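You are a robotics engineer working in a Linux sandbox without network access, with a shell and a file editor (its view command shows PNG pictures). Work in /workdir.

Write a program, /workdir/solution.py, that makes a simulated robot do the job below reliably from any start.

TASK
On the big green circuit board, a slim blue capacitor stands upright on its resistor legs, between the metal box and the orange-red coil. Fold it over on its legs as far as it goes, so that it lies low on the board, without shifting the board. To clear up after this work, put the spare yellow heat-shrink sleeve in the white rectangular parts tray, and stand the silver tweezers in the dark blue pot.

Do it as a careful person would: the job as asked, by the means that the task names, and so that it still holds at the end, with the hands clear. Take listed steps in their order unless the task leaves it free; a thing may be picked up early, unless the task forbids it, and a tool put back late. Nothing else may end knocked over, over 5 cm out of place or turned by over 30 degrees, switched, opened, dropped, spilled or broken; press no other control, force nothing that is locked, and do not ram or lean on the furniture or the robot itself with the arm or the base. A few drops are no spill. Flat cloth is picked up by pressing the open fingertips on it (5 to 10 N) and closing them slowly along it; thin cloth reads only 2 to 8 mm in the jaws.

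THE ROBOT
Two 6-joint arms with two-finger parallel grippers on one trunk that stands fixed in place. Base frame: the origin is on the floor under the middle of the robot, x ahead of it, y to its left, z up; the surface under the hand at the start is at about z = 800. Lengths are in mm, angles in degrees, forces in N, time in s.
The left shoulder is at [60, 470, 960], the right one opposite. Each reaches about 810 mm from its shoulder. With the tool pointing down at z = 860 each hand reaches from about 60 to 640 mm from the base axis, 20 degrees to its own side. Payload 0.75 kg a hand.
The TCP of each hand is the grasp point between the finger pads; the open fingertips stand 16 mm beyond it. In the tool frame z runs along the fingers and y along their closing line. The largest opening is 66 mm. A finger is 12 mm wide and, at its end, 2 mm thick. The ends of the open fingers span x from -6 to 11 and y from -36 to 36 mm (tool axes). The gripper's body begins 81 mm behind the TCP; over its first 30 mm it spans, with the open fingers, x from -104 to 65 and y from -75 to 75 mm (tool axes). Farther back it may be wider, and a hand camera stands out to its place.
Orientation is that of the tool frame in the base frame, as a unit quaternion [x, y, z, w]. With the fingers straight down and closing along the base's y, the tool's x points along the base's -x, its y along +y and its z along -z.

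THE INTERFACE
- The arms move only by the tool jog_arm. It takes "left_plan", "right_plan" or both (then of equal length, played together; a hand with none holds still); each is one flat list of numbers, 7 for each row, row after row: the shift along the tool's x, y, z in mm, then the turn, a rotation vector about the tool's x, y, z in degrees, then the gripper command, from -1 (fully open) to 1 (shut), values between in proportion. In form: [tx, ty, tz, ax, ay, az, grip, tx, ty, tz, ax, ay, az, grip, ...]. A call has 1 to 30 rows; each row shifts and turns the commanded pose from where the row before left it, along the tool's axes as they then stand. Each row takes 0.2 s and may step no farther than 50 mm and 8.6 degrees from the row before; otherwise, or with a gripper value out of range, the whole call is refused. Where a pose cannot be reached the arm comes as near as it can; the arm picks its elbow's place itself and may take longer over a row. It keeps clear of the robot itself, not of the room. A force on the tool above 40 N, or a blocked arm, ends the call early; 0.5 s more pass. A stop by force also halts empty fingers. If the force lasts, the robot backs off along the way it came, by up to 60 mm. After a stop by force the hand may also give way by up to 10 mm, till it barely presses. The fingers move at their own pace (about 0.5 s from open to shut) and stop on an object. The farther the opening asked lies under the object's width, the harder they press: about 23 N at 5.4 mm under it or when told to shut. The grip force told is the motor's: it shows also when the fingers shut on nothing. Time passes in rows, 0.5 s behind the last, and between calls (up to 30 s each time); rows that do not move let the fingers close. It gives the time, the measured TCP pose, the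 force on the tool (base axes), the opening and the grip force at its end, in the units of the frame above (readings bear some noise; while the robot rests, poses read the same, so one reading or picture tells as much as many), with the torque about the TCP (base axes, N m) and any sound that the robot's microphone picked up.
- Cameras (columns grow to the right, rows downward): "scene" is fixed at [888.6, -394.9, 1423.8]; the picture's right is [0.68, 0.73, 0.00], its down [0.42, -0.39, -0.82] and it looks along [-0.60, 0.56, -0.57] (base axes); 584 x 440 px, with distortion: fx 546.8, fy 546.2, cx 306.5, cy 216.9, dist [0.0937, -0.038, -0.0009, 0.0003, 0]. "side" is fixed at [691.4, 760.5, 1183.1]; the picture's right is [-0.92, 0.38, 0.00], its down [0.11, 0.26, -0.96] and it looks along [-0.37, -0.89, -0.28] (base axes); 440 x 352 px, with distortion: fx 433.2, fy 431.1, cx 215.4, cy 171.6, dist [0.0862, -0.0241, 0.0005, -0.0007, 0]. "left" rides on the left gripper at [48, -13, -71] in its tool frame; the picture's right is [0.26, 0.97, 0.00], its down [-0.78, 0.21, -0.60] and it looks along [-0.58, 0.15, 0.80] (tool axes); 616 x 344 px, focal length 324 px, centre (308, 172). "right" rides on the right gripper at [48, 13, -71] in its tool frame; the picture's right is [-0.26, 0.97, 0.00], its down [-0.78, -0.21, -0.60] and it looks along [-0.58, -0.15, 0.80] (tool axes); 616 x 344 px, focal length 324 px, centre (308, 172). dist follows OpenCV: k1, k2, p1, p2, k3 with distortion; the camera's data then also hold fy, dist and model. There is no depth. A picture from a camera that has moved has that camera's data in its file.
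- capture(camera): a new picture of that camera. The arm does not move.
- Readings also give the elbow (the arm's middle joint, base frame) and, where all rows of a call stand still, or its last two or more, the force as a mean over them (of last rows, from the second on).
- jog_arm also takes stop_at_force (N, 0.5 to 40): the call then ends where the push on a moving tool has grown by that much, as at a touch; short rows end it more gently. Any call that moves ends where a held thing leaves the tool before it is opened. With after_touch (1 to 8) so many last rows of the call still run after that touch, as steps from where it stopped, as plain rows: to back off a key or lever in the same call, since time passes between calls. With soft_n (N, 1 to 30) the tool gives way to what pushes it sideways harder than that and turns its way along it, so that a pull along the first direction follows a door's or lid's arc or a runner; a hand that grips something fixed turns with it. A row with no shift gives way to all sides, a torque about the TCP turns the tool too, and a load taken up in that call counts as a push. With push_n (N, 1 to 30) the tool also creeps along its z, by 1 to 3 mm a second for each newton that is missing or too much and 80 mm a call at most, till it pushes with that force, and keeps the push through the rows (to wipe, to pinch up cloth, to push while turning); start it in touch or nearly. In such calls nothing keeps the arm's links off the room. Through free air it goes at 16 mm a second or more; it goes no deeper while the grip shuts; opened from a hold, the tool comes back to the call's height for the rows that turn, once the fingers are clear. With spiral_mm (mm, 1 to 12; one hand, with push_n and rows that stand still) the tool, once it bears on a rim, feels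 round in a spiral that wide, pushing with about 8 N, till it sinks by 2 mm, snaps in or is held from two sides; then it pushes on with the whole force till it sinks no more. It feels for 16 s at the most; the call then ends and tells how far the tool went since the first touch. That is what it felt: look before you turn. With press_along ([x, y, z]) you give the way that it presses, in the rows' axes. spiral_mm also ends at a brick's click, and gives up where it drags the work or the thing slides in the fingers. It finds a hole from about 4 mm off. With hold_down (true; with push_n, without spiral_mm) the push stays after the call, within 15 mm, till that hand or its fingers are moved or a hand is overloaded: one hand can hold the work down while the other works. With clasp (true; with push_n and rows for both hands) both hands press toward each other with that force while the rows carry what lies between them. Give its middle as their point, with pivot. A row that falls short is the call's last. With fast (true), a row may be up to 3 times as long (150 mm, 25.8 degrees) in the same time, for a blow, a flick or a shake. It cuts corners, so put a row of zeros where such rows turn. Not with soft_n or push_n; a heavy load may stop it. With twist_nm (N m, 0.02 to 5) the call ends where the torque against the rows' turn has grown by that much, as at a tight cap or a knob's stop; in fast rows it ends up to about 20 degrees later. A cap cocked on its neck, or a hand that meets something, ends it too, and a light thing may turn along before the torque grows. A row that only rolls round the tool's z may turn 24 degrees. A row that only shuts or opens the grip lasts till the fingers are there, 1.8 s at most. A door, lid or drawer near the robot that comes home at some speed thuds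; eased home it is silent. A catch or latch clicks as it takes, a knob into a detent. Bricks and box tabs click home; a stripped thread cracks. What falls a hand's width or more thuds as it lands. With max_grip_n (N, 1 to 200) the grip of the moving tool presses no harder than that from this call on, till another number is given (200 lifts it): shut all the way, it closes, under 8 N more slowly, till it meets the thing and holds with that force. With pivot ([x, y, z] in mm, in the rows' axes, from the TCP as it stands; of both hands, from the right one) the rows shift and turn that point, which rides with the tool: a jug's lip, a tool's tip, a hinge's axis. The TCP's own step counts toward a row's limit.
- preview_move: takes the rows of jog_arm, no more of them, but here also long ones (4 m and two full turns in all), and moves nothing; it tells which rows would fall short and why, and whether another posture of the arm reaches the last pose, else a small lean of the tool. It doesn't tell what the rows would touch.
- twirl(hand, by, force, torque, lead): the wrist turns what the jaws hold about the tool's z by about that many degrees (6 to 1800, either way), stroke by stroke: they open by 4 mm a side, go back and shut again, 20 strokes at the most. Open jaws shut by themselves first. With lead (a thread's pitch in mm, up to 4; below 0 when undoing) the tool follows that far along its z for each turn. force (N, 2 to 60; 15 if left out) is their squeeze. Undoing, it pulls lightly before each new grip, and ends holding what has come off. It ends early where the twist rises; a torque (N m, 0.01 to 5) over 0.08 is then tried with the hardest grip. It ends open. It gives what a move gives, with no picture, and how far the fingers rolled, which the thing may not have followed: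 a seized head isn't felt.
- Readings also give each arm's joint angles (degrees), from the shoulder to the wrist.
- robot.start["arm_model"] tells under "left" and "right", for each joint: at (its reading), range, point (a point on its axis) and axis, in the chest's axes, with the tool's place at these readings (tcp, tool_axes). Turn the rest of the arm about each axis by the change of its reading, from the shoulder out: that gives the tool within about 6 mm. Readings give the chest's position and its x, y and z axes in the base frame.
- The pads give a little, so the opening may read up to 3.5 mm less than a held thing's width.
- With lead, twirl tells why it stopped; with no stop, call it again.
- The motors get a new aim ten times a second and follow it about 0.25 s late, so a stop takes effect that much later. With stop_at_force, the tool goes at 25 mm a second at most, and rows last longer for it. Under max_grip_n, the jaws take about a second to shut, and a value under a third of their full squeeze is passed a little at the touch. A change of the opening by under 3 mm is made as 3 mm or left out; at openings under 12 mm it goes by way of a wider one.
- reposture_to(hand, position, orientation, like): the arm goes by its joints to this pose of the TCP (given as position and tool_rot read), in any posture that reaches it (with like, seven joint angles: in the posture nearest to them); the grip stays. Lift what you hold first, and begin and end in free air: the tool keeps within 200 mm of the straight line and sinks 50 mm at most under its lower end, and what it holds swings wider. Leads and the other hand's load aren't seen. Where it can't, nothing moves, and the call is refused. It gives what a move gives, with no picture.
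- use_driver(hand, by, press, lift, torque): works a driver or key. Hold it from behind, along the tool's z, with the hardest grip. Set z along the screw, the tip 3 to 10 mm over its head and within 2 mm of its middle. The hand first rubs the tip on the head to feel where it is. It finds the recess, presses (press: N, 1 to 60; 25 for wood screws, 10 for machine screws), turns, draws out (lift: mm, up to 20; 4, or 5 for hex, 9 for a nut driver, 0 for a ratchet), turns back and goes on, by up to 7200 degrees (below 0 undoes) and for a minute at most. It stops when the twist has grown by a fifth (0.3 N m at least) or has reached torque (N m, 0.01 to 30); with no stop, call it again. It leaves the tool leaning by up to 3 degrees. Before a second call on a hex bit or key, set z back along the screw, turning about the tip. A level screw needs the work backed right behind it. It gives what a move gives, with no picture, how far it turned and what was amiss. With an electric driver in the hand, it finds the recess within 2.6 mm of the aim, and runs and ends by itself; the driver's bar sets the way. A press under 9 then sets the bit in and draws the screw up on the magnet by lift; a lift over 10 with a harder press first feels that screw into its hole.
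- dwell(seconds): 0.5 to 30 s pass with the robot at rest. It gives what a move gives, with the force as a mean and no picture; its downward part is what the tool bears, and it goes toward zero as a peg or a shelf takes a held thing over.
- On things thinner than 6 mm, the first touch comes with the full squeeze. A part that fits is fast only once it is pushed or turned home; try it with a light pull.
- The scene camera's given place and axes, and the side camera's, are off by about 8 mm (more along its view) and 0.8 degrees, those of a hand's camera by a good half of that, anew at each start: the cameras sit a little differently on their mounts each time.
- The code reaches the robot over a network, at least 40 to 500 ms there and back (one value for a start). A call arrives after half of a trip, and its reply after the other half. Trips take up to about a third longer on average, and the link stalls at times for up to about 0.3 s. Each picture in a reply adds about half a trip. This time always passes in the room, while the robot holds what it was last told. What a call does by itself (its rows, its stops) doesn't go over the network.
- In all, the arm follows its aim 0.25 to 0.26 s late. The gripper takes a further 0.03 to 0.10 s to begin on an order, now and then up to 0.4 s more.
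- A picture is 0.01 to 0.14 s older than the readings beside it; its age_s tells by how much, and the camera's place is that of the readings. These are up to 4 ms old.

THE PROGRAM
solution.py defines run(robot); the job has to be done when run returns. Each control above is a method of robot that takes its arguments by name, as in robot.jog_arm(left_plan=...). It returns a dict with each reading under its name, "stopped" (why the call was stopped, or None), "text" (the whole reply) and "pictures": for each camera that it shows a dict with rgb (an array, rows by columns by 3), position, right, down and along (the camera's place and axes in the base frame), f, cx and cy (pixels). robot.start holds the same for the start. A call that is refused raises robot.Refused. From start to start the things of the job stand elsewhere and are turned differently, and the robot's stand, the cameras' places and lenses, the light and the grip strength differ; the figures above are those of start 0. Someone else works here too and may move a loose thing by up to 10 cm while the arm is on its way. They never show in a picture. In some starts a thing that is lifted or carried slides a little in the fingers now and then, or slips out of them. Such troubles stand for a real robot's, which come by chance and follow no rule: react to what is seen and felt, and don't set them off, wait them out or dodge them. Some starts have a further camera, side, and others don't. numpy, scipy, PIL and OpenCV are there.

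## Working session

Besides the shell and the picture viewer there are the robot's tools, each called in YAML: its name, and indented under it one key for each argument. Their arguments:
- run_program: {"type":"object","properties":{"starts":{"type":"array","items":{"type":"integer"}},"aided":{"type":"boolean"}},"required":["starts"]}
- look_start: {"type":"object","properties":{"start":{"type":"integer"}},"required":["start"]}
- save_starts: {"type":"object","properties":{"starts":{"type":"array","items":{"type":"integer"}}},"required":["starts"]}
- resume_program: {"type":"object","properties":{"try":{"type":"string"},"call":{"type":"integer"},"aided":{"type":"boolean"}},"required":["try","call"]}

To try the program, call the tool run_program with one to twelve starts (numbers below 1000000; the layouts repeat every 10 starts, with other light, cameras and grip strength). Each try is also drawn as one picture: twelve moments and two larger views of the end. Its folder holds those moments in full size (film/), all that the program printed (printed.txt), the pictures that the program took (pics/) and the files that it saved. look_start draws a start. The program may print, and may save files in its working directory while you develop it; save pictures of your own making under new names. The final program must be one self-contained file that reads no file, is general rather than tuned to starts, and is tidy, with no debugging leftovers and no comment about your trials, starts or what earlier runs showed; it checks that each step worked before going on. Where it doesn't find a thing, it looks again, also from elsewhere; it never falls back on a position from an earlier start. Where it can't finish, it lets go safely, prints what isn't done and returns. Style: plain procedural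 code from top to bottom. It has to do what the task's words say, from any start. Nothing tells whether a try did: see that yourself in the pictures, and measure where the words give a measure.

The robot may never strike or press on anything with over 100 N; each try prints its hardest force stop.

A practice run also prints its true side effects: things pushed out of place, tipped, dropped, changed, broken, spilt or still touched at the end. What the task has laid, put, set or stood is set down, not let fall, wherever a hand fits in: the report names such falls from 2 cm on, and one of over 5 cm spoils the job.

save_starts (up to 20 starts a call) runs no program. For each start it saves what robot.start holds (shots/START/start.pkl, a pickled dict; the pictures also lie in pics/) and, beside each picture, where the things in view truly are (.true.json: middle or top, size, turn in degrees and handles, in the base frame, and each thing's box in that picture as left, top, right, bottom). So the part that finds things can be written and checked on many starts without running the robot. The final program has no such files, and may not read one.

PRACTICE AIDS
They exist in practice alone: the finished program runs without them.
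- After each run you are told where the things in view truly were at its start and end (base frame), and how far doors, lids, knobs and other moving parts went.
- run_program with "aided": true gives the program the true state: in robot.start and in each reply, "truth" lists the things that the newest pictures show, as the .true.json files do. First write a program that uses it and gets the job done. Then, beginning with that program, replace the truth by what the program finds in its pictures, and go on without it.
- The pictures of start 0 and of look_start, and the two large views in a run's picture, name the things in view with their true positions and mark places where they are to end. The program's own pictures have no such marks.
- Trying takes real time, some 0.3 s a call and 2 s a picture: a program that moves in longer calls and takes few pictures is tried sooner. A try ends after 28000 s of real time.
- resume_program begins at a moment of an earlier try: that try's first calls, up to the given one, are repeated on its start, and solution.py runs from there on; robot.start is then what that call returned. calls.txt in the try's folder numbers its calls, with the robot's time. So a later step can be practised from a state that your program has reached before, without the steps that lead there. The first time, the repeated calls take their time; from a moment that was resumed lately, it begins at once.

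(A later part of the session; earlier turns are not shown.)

View /workdir/chk214.png

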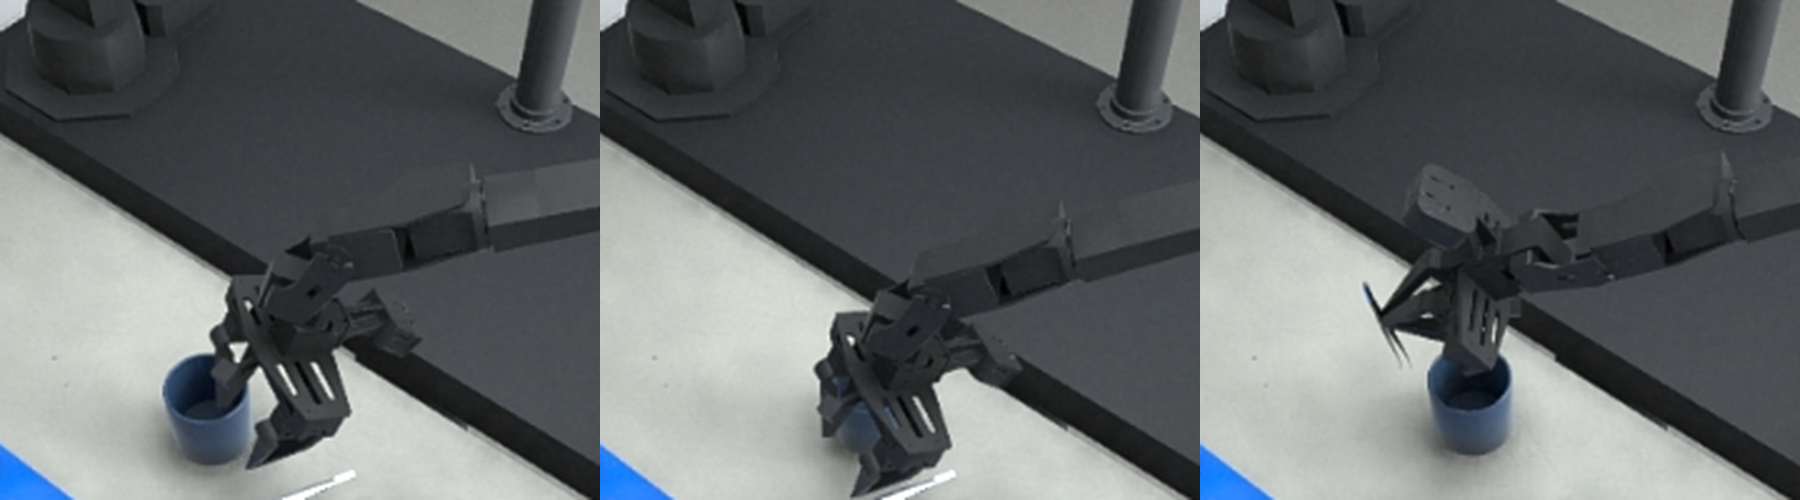

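View /workdir/runs/066_start214/film.png

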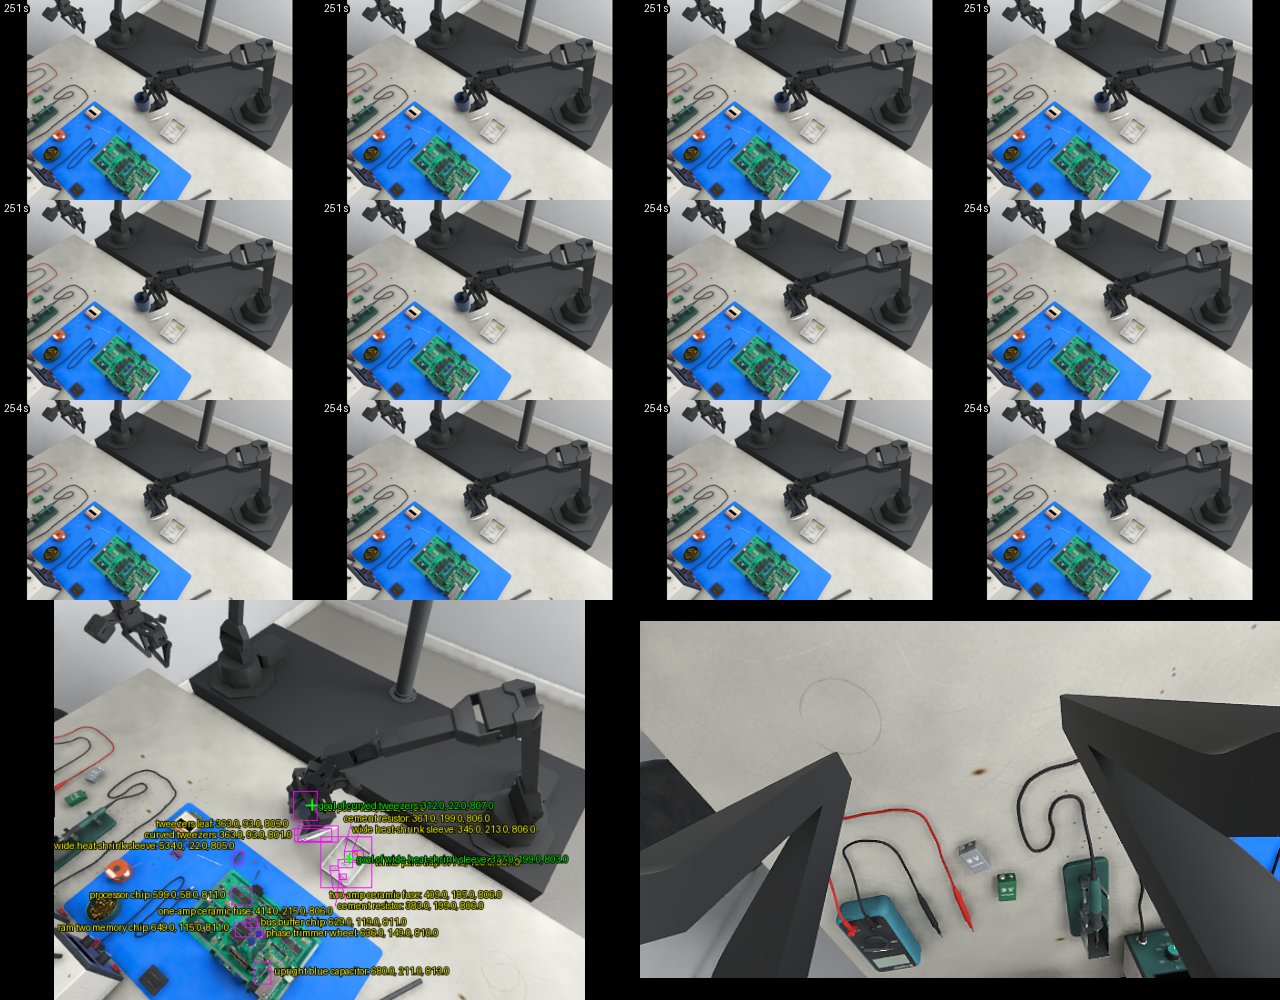

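```bash
cd /workdir && cmp solution.py runs/061_start219/solution.py && echo "identical to the tried program" && sed -n 1,480p solution.py
```

```text
identical to the tried program
"""Fold the capacitor over, put the sleeve in the tray and stand the tweezers in the pot.

Lengths are in mm and angles in degrees. A pose is a 4 x 4 matrix in the base frame;
the pose of a hand is that of the middle of its fingertips, with the tool's axes.
"""
from functools import partial
from itertools import combinations, product
from types import SimpleNamespace

import cv2
import numpy as np
from scipy import ndimage
from scipy.optimize import least_squares
from scipy.spatial.transform import Rotation

UP = np.array([0.0, 0.0, 1.0])
RING = Rotation.from_rotvec(np.outer(range(0, 360, 6), UP), degrees=True).apply([1.0, 0.0, 0.0])
BENCH_Z = 800.0
BOARD_HEIGHT = 5.5                      # of its upper face over the bench
JOINTS = [0, 1, 3, 4, 5, 6]             # the readings hold a third joint that never moves
STIFFNESS = np.array([0.75, 4.6, 5.5, 0.18, 0.65, 0.18])        # of the joints, N m a degree
TIP = np.array([2.5, 0.0, 16.5])        # middle of the fingertips, seen from the TCP
TIP_HALF_WIDTH = 5.0
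HAND_LENGTH = 216.0                     # from the wrist to the fingertips
FULL_OPENING = 66.0
WELL_BENT = 50.0                        # at a straighter elbow, friction reads as a large force on the tool
EASY_STRETCH = 572.0                    # from the shoulder to the wrist with the elbow just well bent
CLEAR_HEIGHT = 140.0                    # of the fingertips over the bench, to pass over all that stands there


class Unfinished(Exception):
    """A step cannot be completed."""


# ---------------------------------------------------------------- geometry

def unit(vector):
    return vector / np.linalg.norm(vector, axis=-1, keepdims=True)


def level(vector):
    return np.asarray(vector, float) * [1.0, 1.0, 0.0]


def turn(rotation_vector):
    return cv2.Rodrigues(np.radians(np.asarray(rotation_vector, float)))[0]


def turn_of(matrix):
    return Rotation.from_matrix(matrix).as_rotvec(degrees=True)


def make_pose(place, axes=np.eye(3)):
    pose = np.eye(4)
    pose[:3, :3], pose[:3, 3] = axes, place
    return pose


def shifted(pose, shift):
    return make_pose(pose[:3, 3] + shift, pose[:3, :3])


def hand_axes(ahead, lean_to=UP, lean=0.0):
    """Fingers down and the camera looking `ahead`, then the fingertips swung toward `lean_to`."""
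    ahead = unit(level(ahead))
    upright = np.column_stack([-ahead, np.cross(UP, ahead), -UP])
    if lean == 0:
        return upright
    return turn(lean * np.cross(unit(level(lean_to)), UP)) @ upright


# ---------------------------------------------------------------- the arms

def make_arm(robot, side):
    start = robot.start
    model = start["arm_model"][side]
    chest = make_pose(start["chest position"], np.array(start["chest axes"]).T)
    tool = Rotation.from_matrix(np.array(model["tool_axes"]).T).as_matrix()
    arm = SimpleNamespace(
        robot=robot, side=side, chest=chest,
        axes=unit(np.array(model["axis"])[JOINTS]), points=np.array(model["point"])[JOINTS],
        home=np.array(model["at"])[JOINTS], limits=np.array(model["range"])[JOINTS],
        home_pose=make_pose(model["tcp"], tool) @ make_pose(TIP),
        offsets=np.zeros(6), extra_lag=np.zeros((3, 6)), grip=-1.0, fingers=None, calibrated=False, surveys=0)
    arm.shoulder = (chest @ np.append(arm.points[1], 1.0))[:3]
    take_readings(arm, start, anew=True)
    arm.given_mount = np.linalg.inv(forward(arm, arm.home)[0]) @ given_camera_pose(start["pictures"][side])
    arm.mount = arm.given_mount
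    arm.first_view = make_view(start["pictures"][side], arm)
    return arm


def forward(arm, joints):
    """The hand's pose at these joint angles, and its Jacobian (per degree)."""
    pose, axes, points = arm.chest, [], []
    for axis, point, angle in zip(arm.axes, arm.points, joints - arm.home):
        axes.append(pose[:3, :3] @ axis)
        points.append(pose[:3, :3] @ point + pose[:3, 3])
        swing = turn(axis * angle)
        pose = pose @ make_pose(point - swing @ point, swing)
    pose = pose @ arm.home_pose
    speeds = np.radians(np.cross(axes, pose[:3, 3] - np.array(points)))
    return pose, np.hstack([speeds, axes]).T


def inverse(arm, pose, joints, damping=1e-3):
    """The joint angles for a pose, near the given ones, and by how much they miss it."""
    joints = np.array(joints, float)
    for _ in range(40):
        reached, jacobian = forward(arm, joints)
        miss = np.append(pose[:3, 3] - reached[:3, 3], turn_of(pose[:3, :3] @ reached[:3, :3].T))
        step = np.linalg.solve(jacobian.T @ jacobian + damping * np.eye(6), jacobian.T @ miss)
        joints += step / max(1.0, np.abs(step).max() / 20)
        if np.abs(step).max() < 1e-3:
            break
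    return joints, np.linalg.norm(miss)


def joints_for(arm, pose, near=None):
    """Joint readings that truly bring the hand to the pose with room to spare, or None."""
    if near is None:
        out = unit(level(pose[:3, 3] - arm.shoulder))
        over = make_pose(arm.shoulder + 400 * out, hand_axes(out))
        near = inverse(arm, over, arm.home)[0] - arm.offsets
    joints, miss = inverse(arm, pose, near + arm.offsets)
    if np.cos(np.radians(joints[3] - near[3] / 3)) < 0:
        joints, miss = inverse(arm, pose, joints * [1, 1, 1, 1, -1, 1] + [0, 0, 0, 180, 0, 180])
    joints = (joints - arm.offsets + 180) % 360 - 180
    inside = np.all((joints > arm.limits[:, 0] + 4) & (joints < arm.limits[:, 1] - 4))
    return joints if miss < 0.3 and inside and 22 < joints[2] < 156 else None


def take_readings(arm, reply, anew=False):
    """Note where the arm is. At the start and after a stop, the command also begins `anew` from there."""
    axes = Rotation.from_quat(reply[arm.side + "_tool_rot"]).as_matrix()
    pose = make_pose(reply[arm.side + "_position"], axes) @ make_pose(TIP)
    arm.joints = inverse(arm, pose, np.array(reply[arm.side + "_joint angles"])[JOINTS], damping=0.3)[0]
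    arm.opening = reply[arm.side + "_opening"]
    if anew:
        arm.command, arm.way = pose, np.zeros(6, int)
        arm.lag, arm.lead = np.zeros((2, 6))


def hand_pose(arm):
    return forward(arm, arm.joints + arm.offsets)[0]


def play(arm, poses, rests=0, **options):
    """Send the commanded pose through these poses, one a row. False if the arm was stopped."""
    rows = []
    for pose in poses:
        step = make_pose(TIP) @ np.linalg.inv(arm.command) @ pose @ make_pose(-TIP)
        shift, swing = step[:3, 3], turn_of(step[:3, :3])
        count = int(max(np.linalg.norm(shift) / 48, np.linalg.norm(swing) / 8.4)) + 1
        rows += [[*(shift @ turn(swing * done / count) / count), *(swing / count), arm.grip] for done in range(count)]
        arm.command = pose
    rows += [[0.0] * 6 + [arm.grip]] * rests
    for first in range(0, len(rows), 30):
        plan = [float(number) for row in rows[first:first + 30] for number in row]
        reply = arm.robot.jog_arm(**{arm.side + "_plan": plan}, **options)
        stopped = bool(reply["stopped"]) or "out of reach" in reply["text"]
        for each in (arm, arm.other):
            take_readings(each, reply, anew=stopped)
        if stopped:
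            return False
    return True


def usual_lag(arm, joints, way):
    """How far a command has to lead each joint for it to move that way against its friction."""
    reach = np.linalg.norm(level(forward(arm, joints)[0][:3, 3] - arm.shoulder))
    lag = way * [0.15, 0.4, 0.5, 0.2, 0.25, 0.3]
    if way[1] < 0:
        lag[1] = -np.interp(reach, [200, 460, 640], [0.7, 1.5, 2.4])
    return lag + arm.extra_lag[way, range(6)]


def move_joints(arm, waypoints, pace=25.0, rests=1, push=None):
    """Go through joint waypoints at `pace` mm a row, with the command leading by each joint's lag.

    With `push`, a force (N) for all waypoints or one for each, the hand bears down on something and
    the command leads by as much more as gives that force. After a free move the lag is measured anew.
    """
    poses, joints = [], arm.joints
    for goal, force in zip(waypoints, np.broadcast_to(0.0 if push is None else push, (len(waypoints), 3))):
        lead = np.degrees(force @ forward(arm, goal + arm.offsets)[1][:3]) / 1000 / STIFFNESS
        way = np.where(np.abs(goal - joints) > 0.06, np.sign(goal - joints), arm.way).astype(int)
        if push is not None:
            way[1:3] = 1
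        if np.any(way != arm.way):
            arm.lag = np.where(way == arm.way, arm.lag, usual_lag(arm, goal, way))
            arm.way = way
            poses.append(forward(arm, joints + arm.lag + arm.lead)[0])
        first, last = joints + arm.lag + arm.lead, goal + arm.lag + lead
        speeds = np.array([forward(arm, at)[1] @ (last - first) for at in np.linspace(first, last, 3)])
        distance, swing = (np.linalg.norm(part, axis=1).max() for part in (speeds[:, :3], speeds[:, 3:]))
        count = int(max(distance / pace, swing / 7, np.abs(last - first).max() / 9)) + 1
        poses += [forward(arm, at)[0] for at in np.linspace(first, last, count + 1)[1:]]
        joints, arm.lead = goal, lead
    if not play(arm, poses, rests):
        return False
    if push is None:
        usual = usual_lag(arm, joints, arm.way)
        arm.lag = np.clip(arm.lag + joints - arm.joints, usual - 1.0, usual + 1.0)
        arm.extra_lag[arm.way, range(6)] += 0.3 * (arm.lag - usual)
        arm.extra_lag = arm.extra_lag.clip(-1.0, 1.0)
    return True


def move(arm, poses, push=None, **options):
    """Move the hand through true poses. False if it was stopped on the way.

    In free air a nearly straight arm lifts both its links and then lowers both, as that reads the least force.
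    """
    waypoints = [arm.joints]
    for pose in poses:
        last = waypoints[-1]
        goal = joints_for(arm, pose, last)
        if goal is None:
            goal = joints_for(arm, pose)
        if goal is None:
            raise Unfinished("the %s hand cannot reach %s" % (arm.side, np.round(pose[:3, 3])))
        heights = [forward(arm, joints)[0][2, 3] for joints in np.linspace(last, goal, 7)]
        if min(heights) < min(heights[0], heights[-1]) - 45:
            raise Unfinished("the %s hand would swing too low on its way" % arm.side)
        shoulder, elbow = (goal - last)[1:3]
        if push is None and shoulder * elbow < -2.0 and min(last[2], goal[2]) < WELL_BENT - 5:
            bent = last + (goal - last) * np.clip((WELL_BENT - last[2]) / elbow, 0.0, 1.0)
            first, second = (last, bent) if elbow > 0 else (bent, goal)
            lifted = (first + second) / 2
            lifted[1:3] = np.minimum(first, second)[1:3] - 0.5
            waypoints += [lifted, bent] if elbow > 0 else [bent, lifted]
        waypoints.append(goal)
    return move_joints(arm, waypoints[1:], push=push, **options)


def insist(arm, poses, **options):
    """Move, and try again if the joints' friction has stopped the arm. False if it stays stopped."""
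    return any(move(arm, poses, **options) for _ in range(3))


def distance_to(arm, pose):
    return np.linalg.norm(hand_pose(arm)[:3, 3] - pose[:3, 3])


def settle(arm, pose, tolerance):
    """Correct the hand's place in free air, if it is farther than this from the pose."""
    for _ in range(3):
        if distance_to(arm, pose) > tolerance:
            move(arm, [pose], pace=8, rests=3)


def stretch(arm, pose):
    """How far the wrist is from the shoulder."""
    return np.linalg.norm(pose[:3, 3] - HAND_LENGTH * pose[:3, 2] - arm.shoulder)


def raised(arm, pose, height):
    """The pose at no less than this height over the bench, drawn in so that the elbow stays bent."""
    pose = shifted(pose, max(0.0, BENCH_Z + height - pose[2, 3]) * UP)
    return shifted(pose, max(0.0, stretch(arm, pose) - EASY_STRETCH) * unit(level(arm.shoulder - pose[:3, 3])))


def travel(arm, pose, height=CLEAR_HEIGHT, rests=3):
    """Go up to a height, across, and down to the pose. Friction can stop the arm: go on while it gets anywhere."""
    for attempt in range(6):
        begin = hand_pose(arm)
        if move(arm, [raised(arm, begin, height), raised(arm, pose, height), pose], pace=30, rests=rests):
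            return True
        if attempt > 0 and distance_to(arm, begin) < 12:
            break
    return False


def clearance(pose, opening, points):
    """How far the nearest of the points is from the fingers, rail, camera and motor of a hand."""
    x, y, z = ((points - pose[:3, 3]) @ pose[:3, :3]).T
    taper = 0.36 * np.clip(-z, 0.0, 60.0)
    parts = [(np.abs(x) - TIP_HALF_WIDTH - taper, np.abs(y) - opening / 2 - 2 - taper, z),
             (np.abs(x) - 35, np.abs(y) - 75, z + 97),
             (np.abs(x - 48) - 14, np.abs(y) - 27, z + 78),
             (np.abs(x + 68) - 39, np.abs(y) - 27, z + 100)]
    return np.max(parts, axis=1).min()


def set_opening(arm, opening, rests=3, **options):
    arm.grip = 1.0 - 2.0 * min(opening / FULL_OPENING, 1.0)
    return play(arm, [], rests, **options)


def park(arm):
    """Take the hand up and to its own side, out of the other arm's way."""
    ahead = np.array([1.0, 0.0, 0.0])
    pose = make_pose(arm.shoulder + 260 * ahead + 80 * UP, hand_axes(ahead))
    if distance_to(arm, pose) > 40 and not travel(arm, pose, 170, rests=0):
        raise Unfinished("the %s arm is blocked" % arm.side)


# ---------------------------------------------------------------- pictures

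def given_camera_pose(picture):
    axes = np.column_stack([picture["right"], picture["down"], picture["along"]])
    return make_pose(picture["position"], Rotation.from_matrix(axes).as_matrix())


def make_view(picture, arm=None):
    """A picture with its lens and pose; that of a hand's camera also holds the arm's joints."""
    lens = np.array([[picture["f"], 0, picture["cx"] - 0.5],
                     [0, picture.get("fy", picture["f"]), picture["cy"] - 0.5], [0, 0, 1]])
    rgb = np.ascontiguousarray(picture["rgb"], np.uint8)
    if "dist" in picture:
        rgb = cv2.undistort(rgb, lens, np.array(picture["dist"], float))
    view = SimpleNamespace(rgb=rgb, lens=lens, pose=given_camera_pose(picture), arm=arm, hidden=~rgb.any(axis=2))
    if arm:
        view.joints = inverse(arm, view.pose @ np.linalg.inv(arm.given_mount), arm.joints)[0]
        view.pose = forward(arm, view.joints + arm.offsets)[0] @ arm.mount
        view.hidden = np.zeros(rgb.shape[:2], bool) if arm.fingers is None else arm.fingers
    return view


def look(arm):
    return make_view(arm.robot.capture(camera=arm.side)["pictures"][arm.side], arm)


def fixed_view(robot, name):
    return make_view(robot.capture(camera=name)["pictures"][name])


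def fixed_views(robot):
    return [fixed_view(robot, name) for name in ("scene", "side") if name in robot.start["pictures"]]


def project(view, points):
    seen = (np.asarray(points) - view.pose[:3, 3]) @ view.pose[:3, :3] @ view.lens.T
    return seen[..., :2] / np.maximum(seen[..., 2:], 1e-6)


def camera_rays(view, pixels):
    pixels = np.asarray(pixels, float)
    return unit(np.concatenate([pixels, np.ones_like(pixels[..., :1])], -1) @ np.linalg.inv(view.lens).T)


def on_plane(view, pixels, z):
    rays = camera_rays(view, pixels) @ view.pose[:3, :3].T
    return view.pose[:3, 3] + rays * (z - view.pose[2, 3]) / np.minimum(rays[..., 2:], -1e-3)


def viewpoint(arm, target, distance, bearing, height):
    """The most upright hand pose from which the camera looks at the target, not much under this height."""
    out = level(target - arm.shoulder)
    for farther, lean in product((1.0, 1.15, 1.3), range(0, 40, 5)):
        axes = hand_axes(turn(bearing * UP) @ out, out, lean)
        pose = make_pose(target - axes @ (arm.mount[:3, 3] + farther * distance * arm.mount[:3, 2]), axes)
        joints = joints_for(arm, pose) if pose[2, 3] > BENCH_Z + height - 15 else None
        if joints is not None and joints[2] > WELL_BENT:
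            return pose
    return None


def look_around(arm, target, stations, height=CLEAR_HEIGHT):
    """Views of the target from those of the (distance, bearing) stations that can be reached."""
    views = []
    for distance, bearing in stations:
        pose = viewpoint(arm, target, distance, bearing, height)
        if pose is not None and travel(arm, pose, height, rests=4):
            views.append(look(arm))
    return views


# ---------------------------------------------------------------- calibration

def find_fingers(views):
    """Masks of the two open fingers: what stays dark while the hand moves."""
    brightest = np.max([view.rgb.max(axis=2) for view in views], axis=0)
    dark = ndimage.binary_opening(brightest < 0.55 * np.percentile(brightest, 75), iterations=1)
    labels, count = ndimage.label(dark)
    largest = 1 + np.argsort(np.bincount(labels.ravel())[1:])[-2:]
    if count < 2:
        raise Unfinished("the fingers do not show in the hand's pictures")
    return sorted((labels == label for label in largest), key=lambda mask: np.nonzero(mask)[1].mean())


def fingertip_misses(view, mount, outlines):
    """How far each finger's outline reaches past its projected tip, in a fan of directions (px)."""
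    camera = SimpleNamespace(pose=mount, lens=view.lens)
    misses = []
    for y, outline in zip((-FULL_OPENING / 2, FULL_OPENING / 2), outlines):
        corners = project(camera, [[TIP_HALF_WIDTH, y, 0], [-TIP_HALF_WIDTH, y, 0]])
        pointing = corners.mean(axis=0) - project(camera, [0, 1.2 * y, -30])
        angles = np.arctan2(pointing[1], pointing[0]) + np.radians(np.linspace(-45, 45, 7))
        fan = np.array([np.cos(angles), np.sin(angles)])
        misses.append((outline @ fan).max(axis=0) + 0.5 - (corners @ fan).max(axis=0))
    return np.concatenate(misses)


def match_features(views, hidden):
    """For each pair of views, the camera rays to the details that both show."""
    sift = cv2.SIFT_create(1500, contrastThreshold=0.02)
    mask = cv2.resize(np.uint8(~hidden), None, fx=2, fy=2, interpolation=cv2.INTER_NEAREST)
    for view in views:
        if not hasattr(view, "details"):
            grey = cv2.cvtColor(view.rgb, cv2.COLOR_RGB2GRAY)
            keys, looks = sift.detectAndCompute(cv2.resize(grey, None, fx=2, fy=2, interpolation=cv2.INTER_CUBIC), mask)
            pixels = np.array([key.pt for key in keys]).reshape(-1, 2) / 2 - 0.375
            view.details = camera_rays(view, pixels), looks
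    pairs = []
    for (i, a), (j, b) in combinations(enumerate(views), 2):
        if min(len(a.details[0]), len(b.details[0])) < 20:
            continue
        found = cv2.BFMatcher().knnMatch(a.details[1], b.details[1], k=2)
        found = [best for best, second in found if best.distance < 0.78 * second.distance]
        found = list({match.trainIdx: match for match in sorted(found, key=lambda match: -match.distance)}.values())
        if len(found) < 20:
            continue
        rays_a = a.details[0][[match.queryIdx for match in found]]
        rays_b = b.details[0][[match.trainIdx for match in found]]
        agree = cv2.findEssentialMat(rays_a[:, :2] / rays_a[:, 2:], rays_b[:, :2] / rays_b[:, 2:], np.eye(3),
                                     cv2.RANSAC, 0.999, 1.0 / a.lens[0, 0])[1]
        if agree is not None and np.count_nonzero(agree) >= 15:
            pairs.append((i, j, rays_a[agree.ravel() > 0], rays_b[agree.ravel() > 0]))
    return pairs


def calibrate(arm, views):
    """Fit the joints' offsets and the camera's mount to views of the board.

    Rays to the same detail have to meet, near the bench, and the fingertips have to show where they are.
    """
    fingers = find_fingers(views)
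    arm.fingers = ndimage.binary_dilation(ndimage.binary_fill_holes(fingers[0] | fingers[1]), iterations=4)
    for view in views:
        view.hidden = arm.fingers
    outlines = [np.argwhere(mask & ~ndimage.binary_erosion(mask))[:, ::-1] for mask in fingers]
    pairs = match_features(views, arm.fingers)
    if len(pairs) < 4:
        raise Unfinished("too few details to calibrate the %s arm on" % arm.side)
    spread = np.array([1, 1, 1.5, 3, 3, 3, 5, 5, 5, 0.5, 0.5, 0.5])

    def meet(values):
        """By how many pixels each pair's rays miss each other, and the height of the low details."""
        arm.offsets = values[:6]
        arm.mount = make_pose(arm.given_mount[:3, 3] + values[6:9], turn(values[9:]) @ arm.given_mount[:3, :3])
        for view in views:
            view.pose = forward(arm, view.joints + arm.offsets)[0] @ arm.mount
        gaps, heights = [], []
        for i, j, rays_a, rays_b in pairs:
            a, b = rays_a @ views[i].pose[:3, :3].T, rays_b @ views[j].pose[:3, :3].T
            base, normal = views[j].pose[:3, 3] - views[i].pose[:3, 3], np.cross(a, b)
            off_a, off_b = np.cross(base, a), np.cross(base, b)
            gaps.append(views[0].lens[0, 0] * (normal @ base) / np.sqrt(np.sum(off_a ** 2 + off_b ** 2, axis=1)))
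            depth = np.sum(off_b * normal, axis=1) / np.sum(normal ** 2, axis=1)
            heights.append(views[i].pose[2, 3] + depth * a[:, 2])
        heights = np.sort(np.concatenate(heights))
        return gaps, heights[len(heights) // 10:len(heights) // 3].mean()

    def misses(values, blur):
        gaps, height = meet(values)
        gaps = [np.tanh(gap / blur) * blur * 10 / np.sqrt(len(gap) + 30) for gap in gaps]
        return np.concatenate(gaps + [values / spread, [(height - BENCH_Z - BOARD_HEIGHT) / 1.5],
                                      fingertip_misses(views[0], arm.mount, outlines)])

    values = np.zeros(12)
    for blur in (15, 4, 1):
        values = least_squares(misses, values, args=(blur,), x_scale=spread, max_nfev=20).x
    arm.calibrated = np.median(np.abs(np.concatenate(meet(values)[0]))) < 0.6 and np.all(np.abs(values) < 5 * spread)
    if not arm.calibrated:
        arm.offsets, arm.mount = np.zeros(6), arm.given_mount
        raise Unfinished("the %s arm's pictures do not agree with each other" % arm.side)


# ---------------------------------------------------------------- colours and shapes

def ramp(values, low, high):
    return np.clip((values - low) / (high - low), 0.0, 1.0)


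def balanced(view):
    """The picture scaled so that the light bench top is white, of brightness 1."""
    palest = view.rgb.min(axis=2)
    low, high = np.percentile(palest, [85, 95])
```

```bash
cd /workdir && sed -n 481,930p solution.py
```

```text
    return np.float32(view.rgb / np.maximum(view.rgb[(palest >= low) & (palest <= high)].mean(axis=0), 1))


def colour_map(view, name):
    """How much each pixel has the named colour, from 0 to 1; "wire" is what is thin and bright."""
    if name == "wire":
        light = np.log(np.float32(view.rgb[..., 0]) + 30)
        return ramp(ndimage.gaussian_filter(light, 0.7) - ndimage.median_filter(light, 9), 0.0, 0.4)
    rgb = 200 * balanced(view) if name in ("slate", "yellow") else np.float32(view.rgb)
    total = rgb.sum(axis=2)
    r, g, b = np.moveaxis(rgb, 2, 0) / (total + 20)
    if name == "green":
        return ramp(g - r, 0.12, 0.22) * ramp(g - b, 0.0, 0.06)
    if name == "red":
        return ramp(r - g, 0.13, 0.28)
    if name == "navy":
        return ramp(b - g, 0.04, 0.16) * ramp(g - r, 0.16, 0.08)
    if name == "slate":
        return ramp(b - r, 0.04, 0.1) * ramp(b - r, 0.45, 0.35) * ramp(b - g, 0.0, 0.04) * ramp(total, 420, 340)
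    return ramp(g - b - np.abs(r - g), 0.03, 0.16)


def sample(view, image, points):
    """The image's values where the points lie in the view, and which of them can be seen there."""
    pixels = np.float32(project(view, points)).reshape(len(points), -1, 2).clip(-10, 2000)
    shown = cv2.remap(np.uint8(~view.hidden), pixels, None, cv2.INTER_NEAREST).reshape(points.shape[:-1]) > 0
    values = cv2.remap(np.float32(image), pixels, None, cv2.INTER_LINEAR, borderMode=cv2.BORDER_REPLICATE)
    return values.reshape(shown.shape + image.shape[2:]), shown


def vote(views, name, points):
    """How well the views that show each point agree that it has the named colour."""
    values, shown = zip(*(sample(view, colour_map(view, name), points) for view in views))
    return np.sum(np.multiply(values, shown), axis=0) / (np.sum(shown, axis=0) + 0.5)


def grid(centre, reach, step):
    """Points all round the centre, as far as `reach` along each axis; a level sheet if two are given."""
    lines = [np.arange(-far, far + 1e-6, step) for far in reach] + [0.0] * (3 - len(reach))
    return centre + np.stack(np.meshgrid(*lines, indexing="ij"), axis=-1).squeeze()


def search_sheet(near, height):
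    """Points at this height to search on, and their spacing: finely round a place, else all over the bench."""
    if near is None:
        return grid([420, 0, BENCH_Z + height], [300, 620], 2.0), 2.0
    return grid(level(near) + (BENCH_Z + height) * UP, [170, 170], 1.0), 1.0


def blobs(mask):
    """The connected parts of a mask, the largest first."""
    labels, count = ndimage.label(mask, np.ones((3, 3)))
    sizes = np.bincount(labels.ravel())
    return [labels == label for label in sorted(range(1, count + 1), key=lambda label: -sizes[label])[:25]]


def box_round(points):
    """Middle, direction, length and width of the smallest level box round the points."""
    middle, sides, angle = cv2.minAreaRect(points[:, :2].astype(np.float32))
    along = turn((angle + 90 * (sides[1] > sides[0])) * UP)[:, 0]
    return SimpleNamespace(place=np.append(middle, points[:, 2].mean()), along=along,
                           length=max(sides), width=min(sides))


def in_box(points, box, margin=0.0):
    return ((np.abs((points - box.place) @ box.along) < box.length / 2 + margin)
            & (np.abs((points - box.place) @ np.cross(UP, box.along)) < box.width / 2 + margin))


def best_match(wanted, unwanted, points, step, shape, angles):
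    """Place, direction and score of the best fit of a shape to two images laid on the points.

    The shape gives two masks over its own axes: where the first image counts for it, and the second against.
    """
    spots = grid(np.zeros(3), [84, 84], step)

    def fit(angle):
        inside, outside = shape(*np.moveaxis(spots @ turn(angle * UP), 2, 0)[:2])
        scores = (cv2.filter2D(np.float32(wanted), -1, np.float32(inside / inside.sum()))
                  - cv2.filter2D(np.float32(unwanted), -1, np.float32(outside / outside.sum())))
        return SimpleNamespace(place=points.reshape(-1, 3)[scores.argmax()], along=turn(angle * UP)[:, 0],
                               score=scores.max(), angle=angle)

    best = max(map(fit, angles), key=lambda match: match.score)
    finer = best.angle + np.linspace(-0.5, 0.5, 7) * (angles[1] - angles[0])
    return max(map(fit, finer), key=lambda match: match.score)


# ---------------------------------------------------------------- finding the things

BODY_HEIGHT = 22.0                      # of the middle of the capacitor's body over the board
LEAD_ASIDE = 2.5                        # of its free lead from the body's middle, toward the metal box
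FULL_FOLD = 68.0
SLEEVE_LENGTH, SLEEVE_RADIUS = 32.0, 3.5
TRAY_LENGTH, TRAY_WIDTH, TRAY_HEIGHT, TRAY_FLOOR = 110.0, 84.0, 14.0, 3.0
POT_RADIUS, POT_HEIGHT, POT_FLOOR = 40.0, 80.0, 4.0
TWEEZERS_LENGTH = 121.0
POINTS_AHEAD, POINTS_ASIDE = 58.0, 5.5  # of their curved points from their middle, along them and to the right


def find_board(views):
    """The box round the largest green patch on the bench, or None."""
    points = grid([550, 0, BENCH_Z + BOARD_HEIGHT], [450, 700], 2.0)
    green = ndimage.binary_opening(vote(views, "green", points) > 0.3, iterations=2)
    patches = blobs(ndimage.binary_closing(green, iterations=8))
    if patches and patches[0].sum() * 2.0 ** 2 > 3000:
        return box_round(points[patches[0]])
    return None


def find_capacitor(views, board):
    """The middle of the navy body that stands above the board beside something red, or None."""
    reach = board.length / 2 + 20
    points = grid(board.place + BODY_HEIGHT * UP, [reach, reach, 6], 1.5)
    navy, red = (ndimage.gaussian_filter(vote(views, name, points), 1.0).mean(axis=2) for name in ("navy", "red"))
    points = points.mean(axis=2)
    score = navy * ndimage.maximum_filter(red, 17) * in_box(points, board)
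    return points.reshape(-1, 3)[score.argmax()] if score.max() > 0.03 else None


def centre_capacitor(views, rough):
    """The middle of the upright body, from close views."""
    points = grid(rough, [12, 12, 20], 0.5)
    score = ndimage.gaussian_filter(vote(views, "navy", points) ** 2, [3, 3, 9], mode="constant")
    return points.reshape(-1, 3)[score.argmax()]


def on_arc(foot, ahead, angle, radius):
    """The point so far up the capacitor when it is folded by this angle."""
    return foot + radius * (np.cos(np.radians(angle)) * UP + np.sin(np.radians(angle)) * ahead)


def line_up(view, earlier, place):
    """Correct a view's pose so that the board round the place lies as in the nearest earlier view.

    Returns how far the board seemed shifted, or None if the pictures do not match.
    """
    nearest = min(earlier, key=lambda other: np.linalg.norm(other.pose[:3, 3] - view.pose[:3, 3]))
    patch = sample(nearest, nearest.rgb, grid(place, [25, 25], 0.25))[0]
    fit = cv2.matchTemplate(sample(view, view.rgb, grid(place, [45, 45], 0.25))[0], patch, cv2.TM_CCOEFF_NORMED)
    if fit.max() < 0.45:
        return None
    shift = grid(np.zeros(3), [20, 20], 0.25).reshape(-1, 3)[fit.argmax()]
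    view.pose = shifted(view.pose, -shift)
    return shift


def fold_angle(views, foot, ahead):
    """By how much the capacitor is folded, or None: roughly by its body, then finely by its free lead."""
    angles, side = np.arange(-10, 85, 0.5), np.cross(UP, ahead)
    ups = np.array([on_arc(0.0, ahead, angle, 1.0) for angle in angles])[:, None, None]
    body = foot + (BODY_HEIGHT + np.arange(-4, 5)[:, None]) * ups + np.arange(-2, 2.1, 0.5)[:, None, None] * side
    navy = ndimage.gaussian_filter((vote(views, "navy", body) ** 2).mean(axis=(1, 2)), 8)
    radii = np.arange(32, 50)[:, None]
    lead = foot + radii * ups + (np.arange(-1, 5.1, 0.25)[:, None, None] + 0.07 * (radii - 41)) * side
    wire = vote(views, "wire", lead).mean(axis=2).max(axis=1) * (navy > 0.6 * navy.max())
    return angles[wire.argmax()] if navy.max() > 0.06 and wire.max() > 0.35 else None


def sleeve_shape(u, v):
    outside = np.maximum(np.abs(u) - SLEEVE_LENGTH / 2, np.abs(v) - SLEEVE_RADIUS)
    return ramp(outside, 2.0, 0.0), ramp(np.abs(outside - 6.0), 4.0, 3.0)


def find_sleeve(view, near=None):
    points, step = search_sheet(near, SLEEVE_RADIUS)
    yellow, shown = sample(view, colour_map(view, "yellow"), points)
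    green = sample(view, colour_map(view, "green"), points)[0]
    return best_match(yellow * shown, yellow + green, points, step, sleeve_shape, np.arange(0, 180, 6))


def tray_shape(u, v):
    corner = 9.0
    u, v = np.abs(u) - TRAY_LENGTH / 2 + corner, np.abs(v) - TRAY_WIDTH / 2 + corner
    off_rim = np.abs(np.hypot(u.clip(0), v.clip(0)) + np.maximum(u, v).clip(None, 0) - corner + 1.7)
    return ramp(off_rim, 2.0, 0.5), ramp(np.abs(off_rim - 4.5), 2.0, 1.0)


def find_tray(view, near=None):
    """The best match of a pale, narrow rim."""
    points, step = search_sheet(near, TRAY_HEIGHT)
    light, shown = sample(view, np.log(balanced(view).min(axis=2) + 0.05), points)
    ridge = np.tanh((light - ndimage.gaussian_filter(light, 4 / step)) / 0.05) / 2
    ridge *= shown & (ndimage.minimum_filter(light, int(12 / step) | 1) > np.log(0.3))
    tray = best_match(ridge, ridge, points, step, tray_shape, np.arange(0, 180, 4))
    tray.length, tray.width = TRAY_LENGTH, TRAY_WIDTH
    return tray


def pot_shape(u, v):
    """The ring outside is open toward the camera, where the pot's wall shows."""
    radius = np.hypot(u, v)
    return radius < POT_RADIUS, (radius > POT_RADIUS) & (radius < POT_RADIUS + 10) & (u > -15)


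def find_pot(view, near=None):
    """The best match of a slate-blue disc, centred on the inner edge of its rim, which is lighter than the hollow."""
    points, step = search_sheet(near, POT_HEIGHT)
    slate, shown = sample(view, colour_map(view, "slate"), points)
    slate = np.where(shown, slate, 0.4)
    x, y, _ = points.mean(axis=(0, 1)) - view.pose[:3, 3]
    pot = best_match(slate, slate, points, step, pot_shape, np.degrees(np.arctan2(y, x)) + np.arange(-60, 61, 30))
    middles, light = grid(pot.place, [12, 12], 0.5).reshape(-1, 1, 3), np.log(view.rgb.sum(axis=2) + 30.0)
    hollow, rim = (sample(view, light, middles + (POT_RADIUS - inset) * RING)[0] for inset in (5.5, 2.5))
    pot.place = middles[np.tanh((rim - hollow) / 0.15).mean(axis=1).argmax(), 0]
    return pot


def line_shape(u, v):
    line = ramp(np.maximum(np.abs(u) - 11, np.abs(v)), 1.5, 0.5)
    return line, line


def shows_tweezers_in(view, pot):
    """Whether a thin straight thing shows in the pot's mouth, against its plain inner wall."""
    points = grid(pot.place, [45, 45], 1.0)
    floor = on_plane(view, project(view, points), BENCH_Z + POT_FLOOR)
    wall = ((np.linalg.norm(points - pot.place, axis=2) < POT_RADIUS - 8)
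            & (np.linalg.norm(level(floor - pot.place), axis=2) > POT_RADIUS + 4))
    light = ndimage.gaussian_filter(sample(view, np.log(view.rgb[..., 2] + 20.0), points)[0], 0.7)
    marked = np.abs(light - ndimage.median_filter(light, 15)).clip(0, 0.3) * wall
    return best_match(marked, 0 * marked, points, 1.0, line_shape, np.arange(0, 180, 8)).score > 0.1


def tweezers_shape(u, v):
    """The points lie toward +u; the ground beyond the two ends weighs most."""
    half = TWEEZERS_LENGTH / 2
    half_width = np.interp(u, [-half, -30, 12, 35, half], [3.8, 3.9, 5.0, 3.5, 0.5])
    outside = np.maximum(np.abs(v) - half_width, np.abs(u) - half)
    ends = ramp(np.abs(np.abs(u) - half - 12), 7.0, 6.0) * ramp(np.abs(v), 5.0, 4.0)
    return ramp(outside, 2.0, 1.0), ramp(np.abs(outside - 6.5), 4.0, 3.0) + 10 * ends


def bluntness(view, place, along):
    """How abruptly the tweezers end on this side of their middle."""
    points = place + grid([TWEEZERS_LENGTH / 2, 0, 0], [10, 3], 0.5) @ np.array([along, np.cross(UP, along), UP])
    profile = np.median(np.log(sample(view, view.rgb, points)[0] + 20), axis=1)
    return np.linalg.norm(profile[6:] - profile[:-6], axis=1).max()


def find_tweezers(view, near=None, shaded=False):
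    """The best match of a slim grey thing on light, plain ground. Shaded by the hand, both may be much darker."""
    points, step = search_sheet(near, 2.0)
    rgb, shown = sample(view, balanced(view), points)
    ground = cv2.medianBlur(np.uint8(np.clip(160 * rgb, 0, 255)), int(36 / step) | 1) / 160
    contrast = np.mean(np.log((rgb + 0.1) / (ground + 0.1)) ** 2, axis=2)
    marked = np.tanh(ndimage.gaussian_filter(contrast, 1.0 / step) / 0.12 ** 2)
    shown &= ground.max(axis=2) > (0.35 if shaded else 0.55)
    tray = find_tray(view, near)
    if tray.score > 0.3:
        shown &= ~in_box(on_plane(view, project(view, points), BENCH_Z + TRAY_HEIGHT / 2), tray, 6)
    least, most = rgb.min(axis=2), rgb.max(axis=2)
    grey = ramp((least + 0.1) / (most + 0.1), 0.47, 0.66) * (1.0 if shaded else ramp(least, 0.2, 0.4))
    images = np.where(shown, marked * grey, 0.2), np.where(shown, marked, 0.2)
    match = best_match(*images, points, step, tweezers_shape, np.arange(0, 360, 4))
    if bluntness(view, match.place, match.along) > bluntness(view, match.place, -match.along):
        return best_match(*images, points, step, tweezers_shape, match.angle + np.array([178, 182]))
    return match


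def room_shape(u, v):
    """The sleeve with a finger on each side of it."""
    footprint = ramp(np.hypot(u / 25, v / 16), 1.0, 0.6)
    return footprint, footprint


def find_room(view, tray):
    """The place and direction on the tray's floor where the least is in the sleeve's way."""
    points = grid(level(tray.place) + (BENCH_Z + TRAY_FLOOR + 2) * UP, [70, 70], 1.0)
    light, shown = sample(view, np.log(balanced(view).mean(axis=2) + 0.05), points)
    parts = ramp(np.abs(ndimage.gaussian_filter(light, 0.7) - ndimage.gaussian_filter(light, 2.5)), 0.02, 0.05)
    taken = np.where(shown & in_box(points, tray, -5), parts * in_box(points, tray, -13), 1.0)
    return best_match(0 * taken, taken, points, 1.0, room_shape, np.arange(0, 180, 15))


# ---------------------------------------------------------------- looking for things

# Each kind of thing has its finder and the least score of a true match. One that is picked up also has: where
# the hand stands for a last look, the opening asked to hold it, and the opening under which it is not held.
SLEEVE = SimpleNamespace(name="sleeve", find=find_sleeve, find_under_hand=find_sleeve,
                         least=0.55, look_from=20.0, closed=3.5, thinnest=4.8)
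TWEEZERS = SimpleNamespace(name="tweezers", find=find_tweezers, find_under_hand=partial(find_tweezers, shaded=True),
                           least=0.6, look_from=46.0, closed=0.0, thinnest=0.7)
TRAY = SimpleNamespace(name="tray", find=find_tray, least=0.45)
POT = SimpleNamespace(name="pot", find=find_pot, least=0.75)
CLOSE_STATIONS = [(175, -20), (170, 30), (180, 70)]


def nearer_arm(arm, place):
    return min((arm, arm.other), key=lambda each: np.linalg.norm(each.shoulder - place))


def locate_board(arm):
    """The board as the fixed cameras show it, or else as the hand's camera does from here and there."""
    views = fixed_views(arm.robot)
    for y in (0, 200, -200, 400, -400):
        board = find_board(views)
        if board is not None:
            return board
        park(arm.other)
        views = look_around(arm, np.array([560, y, BENCH_Z]), [(380, 0)]) or views
    raise Unfinished("the board cannot be found")


def survey(arm, board):
    """Views of the board from several sides, other ones each time, on which the arm is then calibrated."""
    park(arm.other)
    distance, aside = np.linalg.norm(level(board.place - arm.shoulder)) / 2, (0, 12, -12)[arm.surveys % 3]
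    arm.surveys += 1
    stations = [(share * distance, bearing + aside) for share, bearing in ((1.2, 0), (1, -33), (0.88, 0), (1, 35))]
    views = [arm.first_view] + look_around(arm, board.place, stations)
    calibrate(arm, views)
    return views


def study_capacitor(arm, board):
    """Find the upright capacitor from afar and then from close by; it folds across the board's length."""
    views = survey(arm, board)
    board = find_board(views) or board
    rough = find_capacitor(views, board)
    close = [] if rough is None else look_around(arm, rough, CLOSE_STATIONS, 70)
    if len(close) > 1:
        calibrate(arm, views + close)
        body, board = centre_capacitor(close, rough), find_board(views + close) or board
        foot, ahead = body - BODY_HEIGHT * UP, np.cross(board.along, UP) * np.sign(board.along @ (body - board.place))
        angle = fold_angle(close, foot, ahead)
        if angle is not None and abs(angle) < 8:
            return SimpleNamespace(foot=foot, ahead=ahead, aim=rough, views=close)
    raise Unfinished("the upright capacitor cannot be found")


def places_to_look(arm, kind):
    """Where a thing was seen last, where the fixed cameras suggest it, and then the bench piece by piece."""
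    if kind.name in arm.seen:
        yield arm.seen[kind.name]
    park(arm)
    for match in sorted(map(kind.find, fixed_views(arm.robot)), key=lambda match: -match.score):
        yield match.place
    for x, y in product((370, 520), (0, 150, 300, -150, 450)):
        yield np.array([x, y * np.sign(arm.shoulder[1]), BENCH_Z])


def search(arm, kind):
    """Find a thing in the middle of a close view of this hand's camera."""
    for guess in places_to_look(arm, kind):
        place = guess
        for bearing in (0, 10, 50, -50):
            for view in look_around(arm, place, [(290, bearing)]):
                match = kind.find(view, place)
                match.view = view
                if match.score > kind.least and np.linalg.norm(level(match.place - place)) < 35:
                    arm.seen[kind.name] = match.place
                    return match
                place = match.place if match.score > 0.7 * kind.least else None
            if place is None or np.linalg.norm(level(place - guess)) > 180:
                break
    raise Unfinished("the %s cannot be found" % kind.name)


def watch(arm, kind):
    """Find a thing from close by, and note where the scene camera shows it."""
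    thing = search(arm, kind)
    thing.kind, thing.from_afar = kind, kind.find(fixed_view(arm.robot, "scene"), thing.place)
    return thing


def follow(arm, *things):
    """True if the scene camera shows that a watched thing has been moved; its place is then moved by as much."""
    view = fixed_view(arm.robot, "scene")
    for thing in things:
        before, now = thing.from_afar, thing.kind.find(view, thing.place)
        if min(before.score, now.score) > thing.kind.least and np.linalg.norm(now.place - before.place) > 8:
            thing.place, thing.from_afar = thing.place + now.place - before.place, now
            arm.seen[thing.kind.name] = thing.place
            return True
    return False


def pot_points(pot):
    """Points on the pot's wall, for the hand to keep clear of."""
    return np.vstack([pot.place + POT_RADIUS * RING - depth * UP for depth in range(0, 80, 10)])


def pot_and_tray_points(pot, tray):
    """The same, with points on the tray's rim."""
    half_sides = np.array([tray.along / (TRAY_LENGTH / 2), np.cross(UP, tray.along) / (TRAY_WIDTH / 2)])
    return np.vstack([pot_points(pot), tray.place + RING / np.abs(RING @ half_sides.T).max(axis=1, keepdims=True)])


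def best_pose(arm, poses, opening, obstacles):
    """Of poses listed with their costs, the one that the hand reaches best and with room round it, or None."""
    rated = []
    for cost, pose in poses:
        room = clearance(pose, opening, obstacles)
        joints = joints_for(arm, pose) if room > 1 else None
        if joints is not None:
            strain = (max(0, WELL_BENT - joints[2], joints[2] - 135) + max(0, 20 - abs(joints[4]))
                      + abs(joints[3]) / 8 + abs(joints[5]) / 40)
            rated.append((cost + strain + 3 * max(0, 10 - room), pose))
    return min(rated, key=lambda pair: pair[0], default=(np.inf, None))


# ---------------------------------------------------------------- folding the capacitor

HOLDING_FORCE, FOLDING_FORCE = 16.0, 13.0


def leaning_pose(place, toward, lean, drift=0.0, roll=0.0):
    """The fingertips at the place, swung by `lean` toward a direction and drifting to its left."""
    side = np.cross(UP, toward)
    along = unit(np.sin(np.radians(lean)) * toward + drift * side - np.cos(np.radians(lean)) * UP)
    across = unit(side - along * (side @ along))
    return make_pose(place, np.column_stack([np.cross(across, along), across, along]) @ turn(roll * UP))


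def holding_pose(arm):
    """The pose of shut fingers on a bare patch of the board, as near the capacitor as the other hand lets them."""
    park(arm.other)
    views = survey(arm, locate_board(arm))
    board, obstacles = find_board(views), pot_points(search(arm, POT))
    if board is None:
        raise Unfinished("the %s hand does not see the board" % arm.side)
    points = grid(board.place, [160, 160], 1.5)
    room = 1.5 * ndimage.distance_transform_edt(vote(views, "green", points) > 0.4)
    off_middle = (points - board.place) @ board.along * np.sign(board.along @ (arm.shoulder - board.place))
    costs = np.abs(off_middle - 75) / 3 + 5 * (12 - room).clip(0)
    chosen = (costs == ndimage.minimum_filter(costs, 9)) & (room > 7) & (off_middle > 68)
    poses = []
    for cost, spot in zip(costs[chosen], points[chosen]):
        for lean, swing, roll in product(range(14, 47, 2), range(-40, 41, 10), (-30, 0, 30)):
            pose = leaning_pose(spot, turn(swing * UP) @ unit(level(spot - arm.shoulder)), lean, roll=roll)
            if EASY_STRETCH - 8 < stretch(arm, pose) < EASY_STRETCH + 16:
                poses.append((cost + abs(swing) / 4 + abs(roll) / 15, pose))
    pose = best_pose(arm, poses, 0.0, obstacles)[1]
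    if pose is None:
        raise Unfinished("the %s hand has no room to hold the board" % arm.side)
    return pose


def rest_on_board(arm, pose):
    """Set the shut fingers down lightly, by lowering upper arm and forearm together. True if they are there."""
    joints, lowering = joints_for(arm, pose), np.array([0, 1.0, 0.6, 0, 0, 0])
    if not travel(arm, forward(arm, joints + arm.offsets - 3.5 * lowering)[0]):
        return False
    set_opening(arm, 0.0)
    move_joints(arm, [joints - 1.8 * lowering], pace=8, rests=3)
    view = look(arm)
    green, shown = sample(view, colour_map(view, "green"), grid(pose[:3, 3], [25, 25], 1.0))
    if np.sum(green * shown) < 0.2 * shown.sum():
        raise Unfinished("the board is no longer where it was")
```

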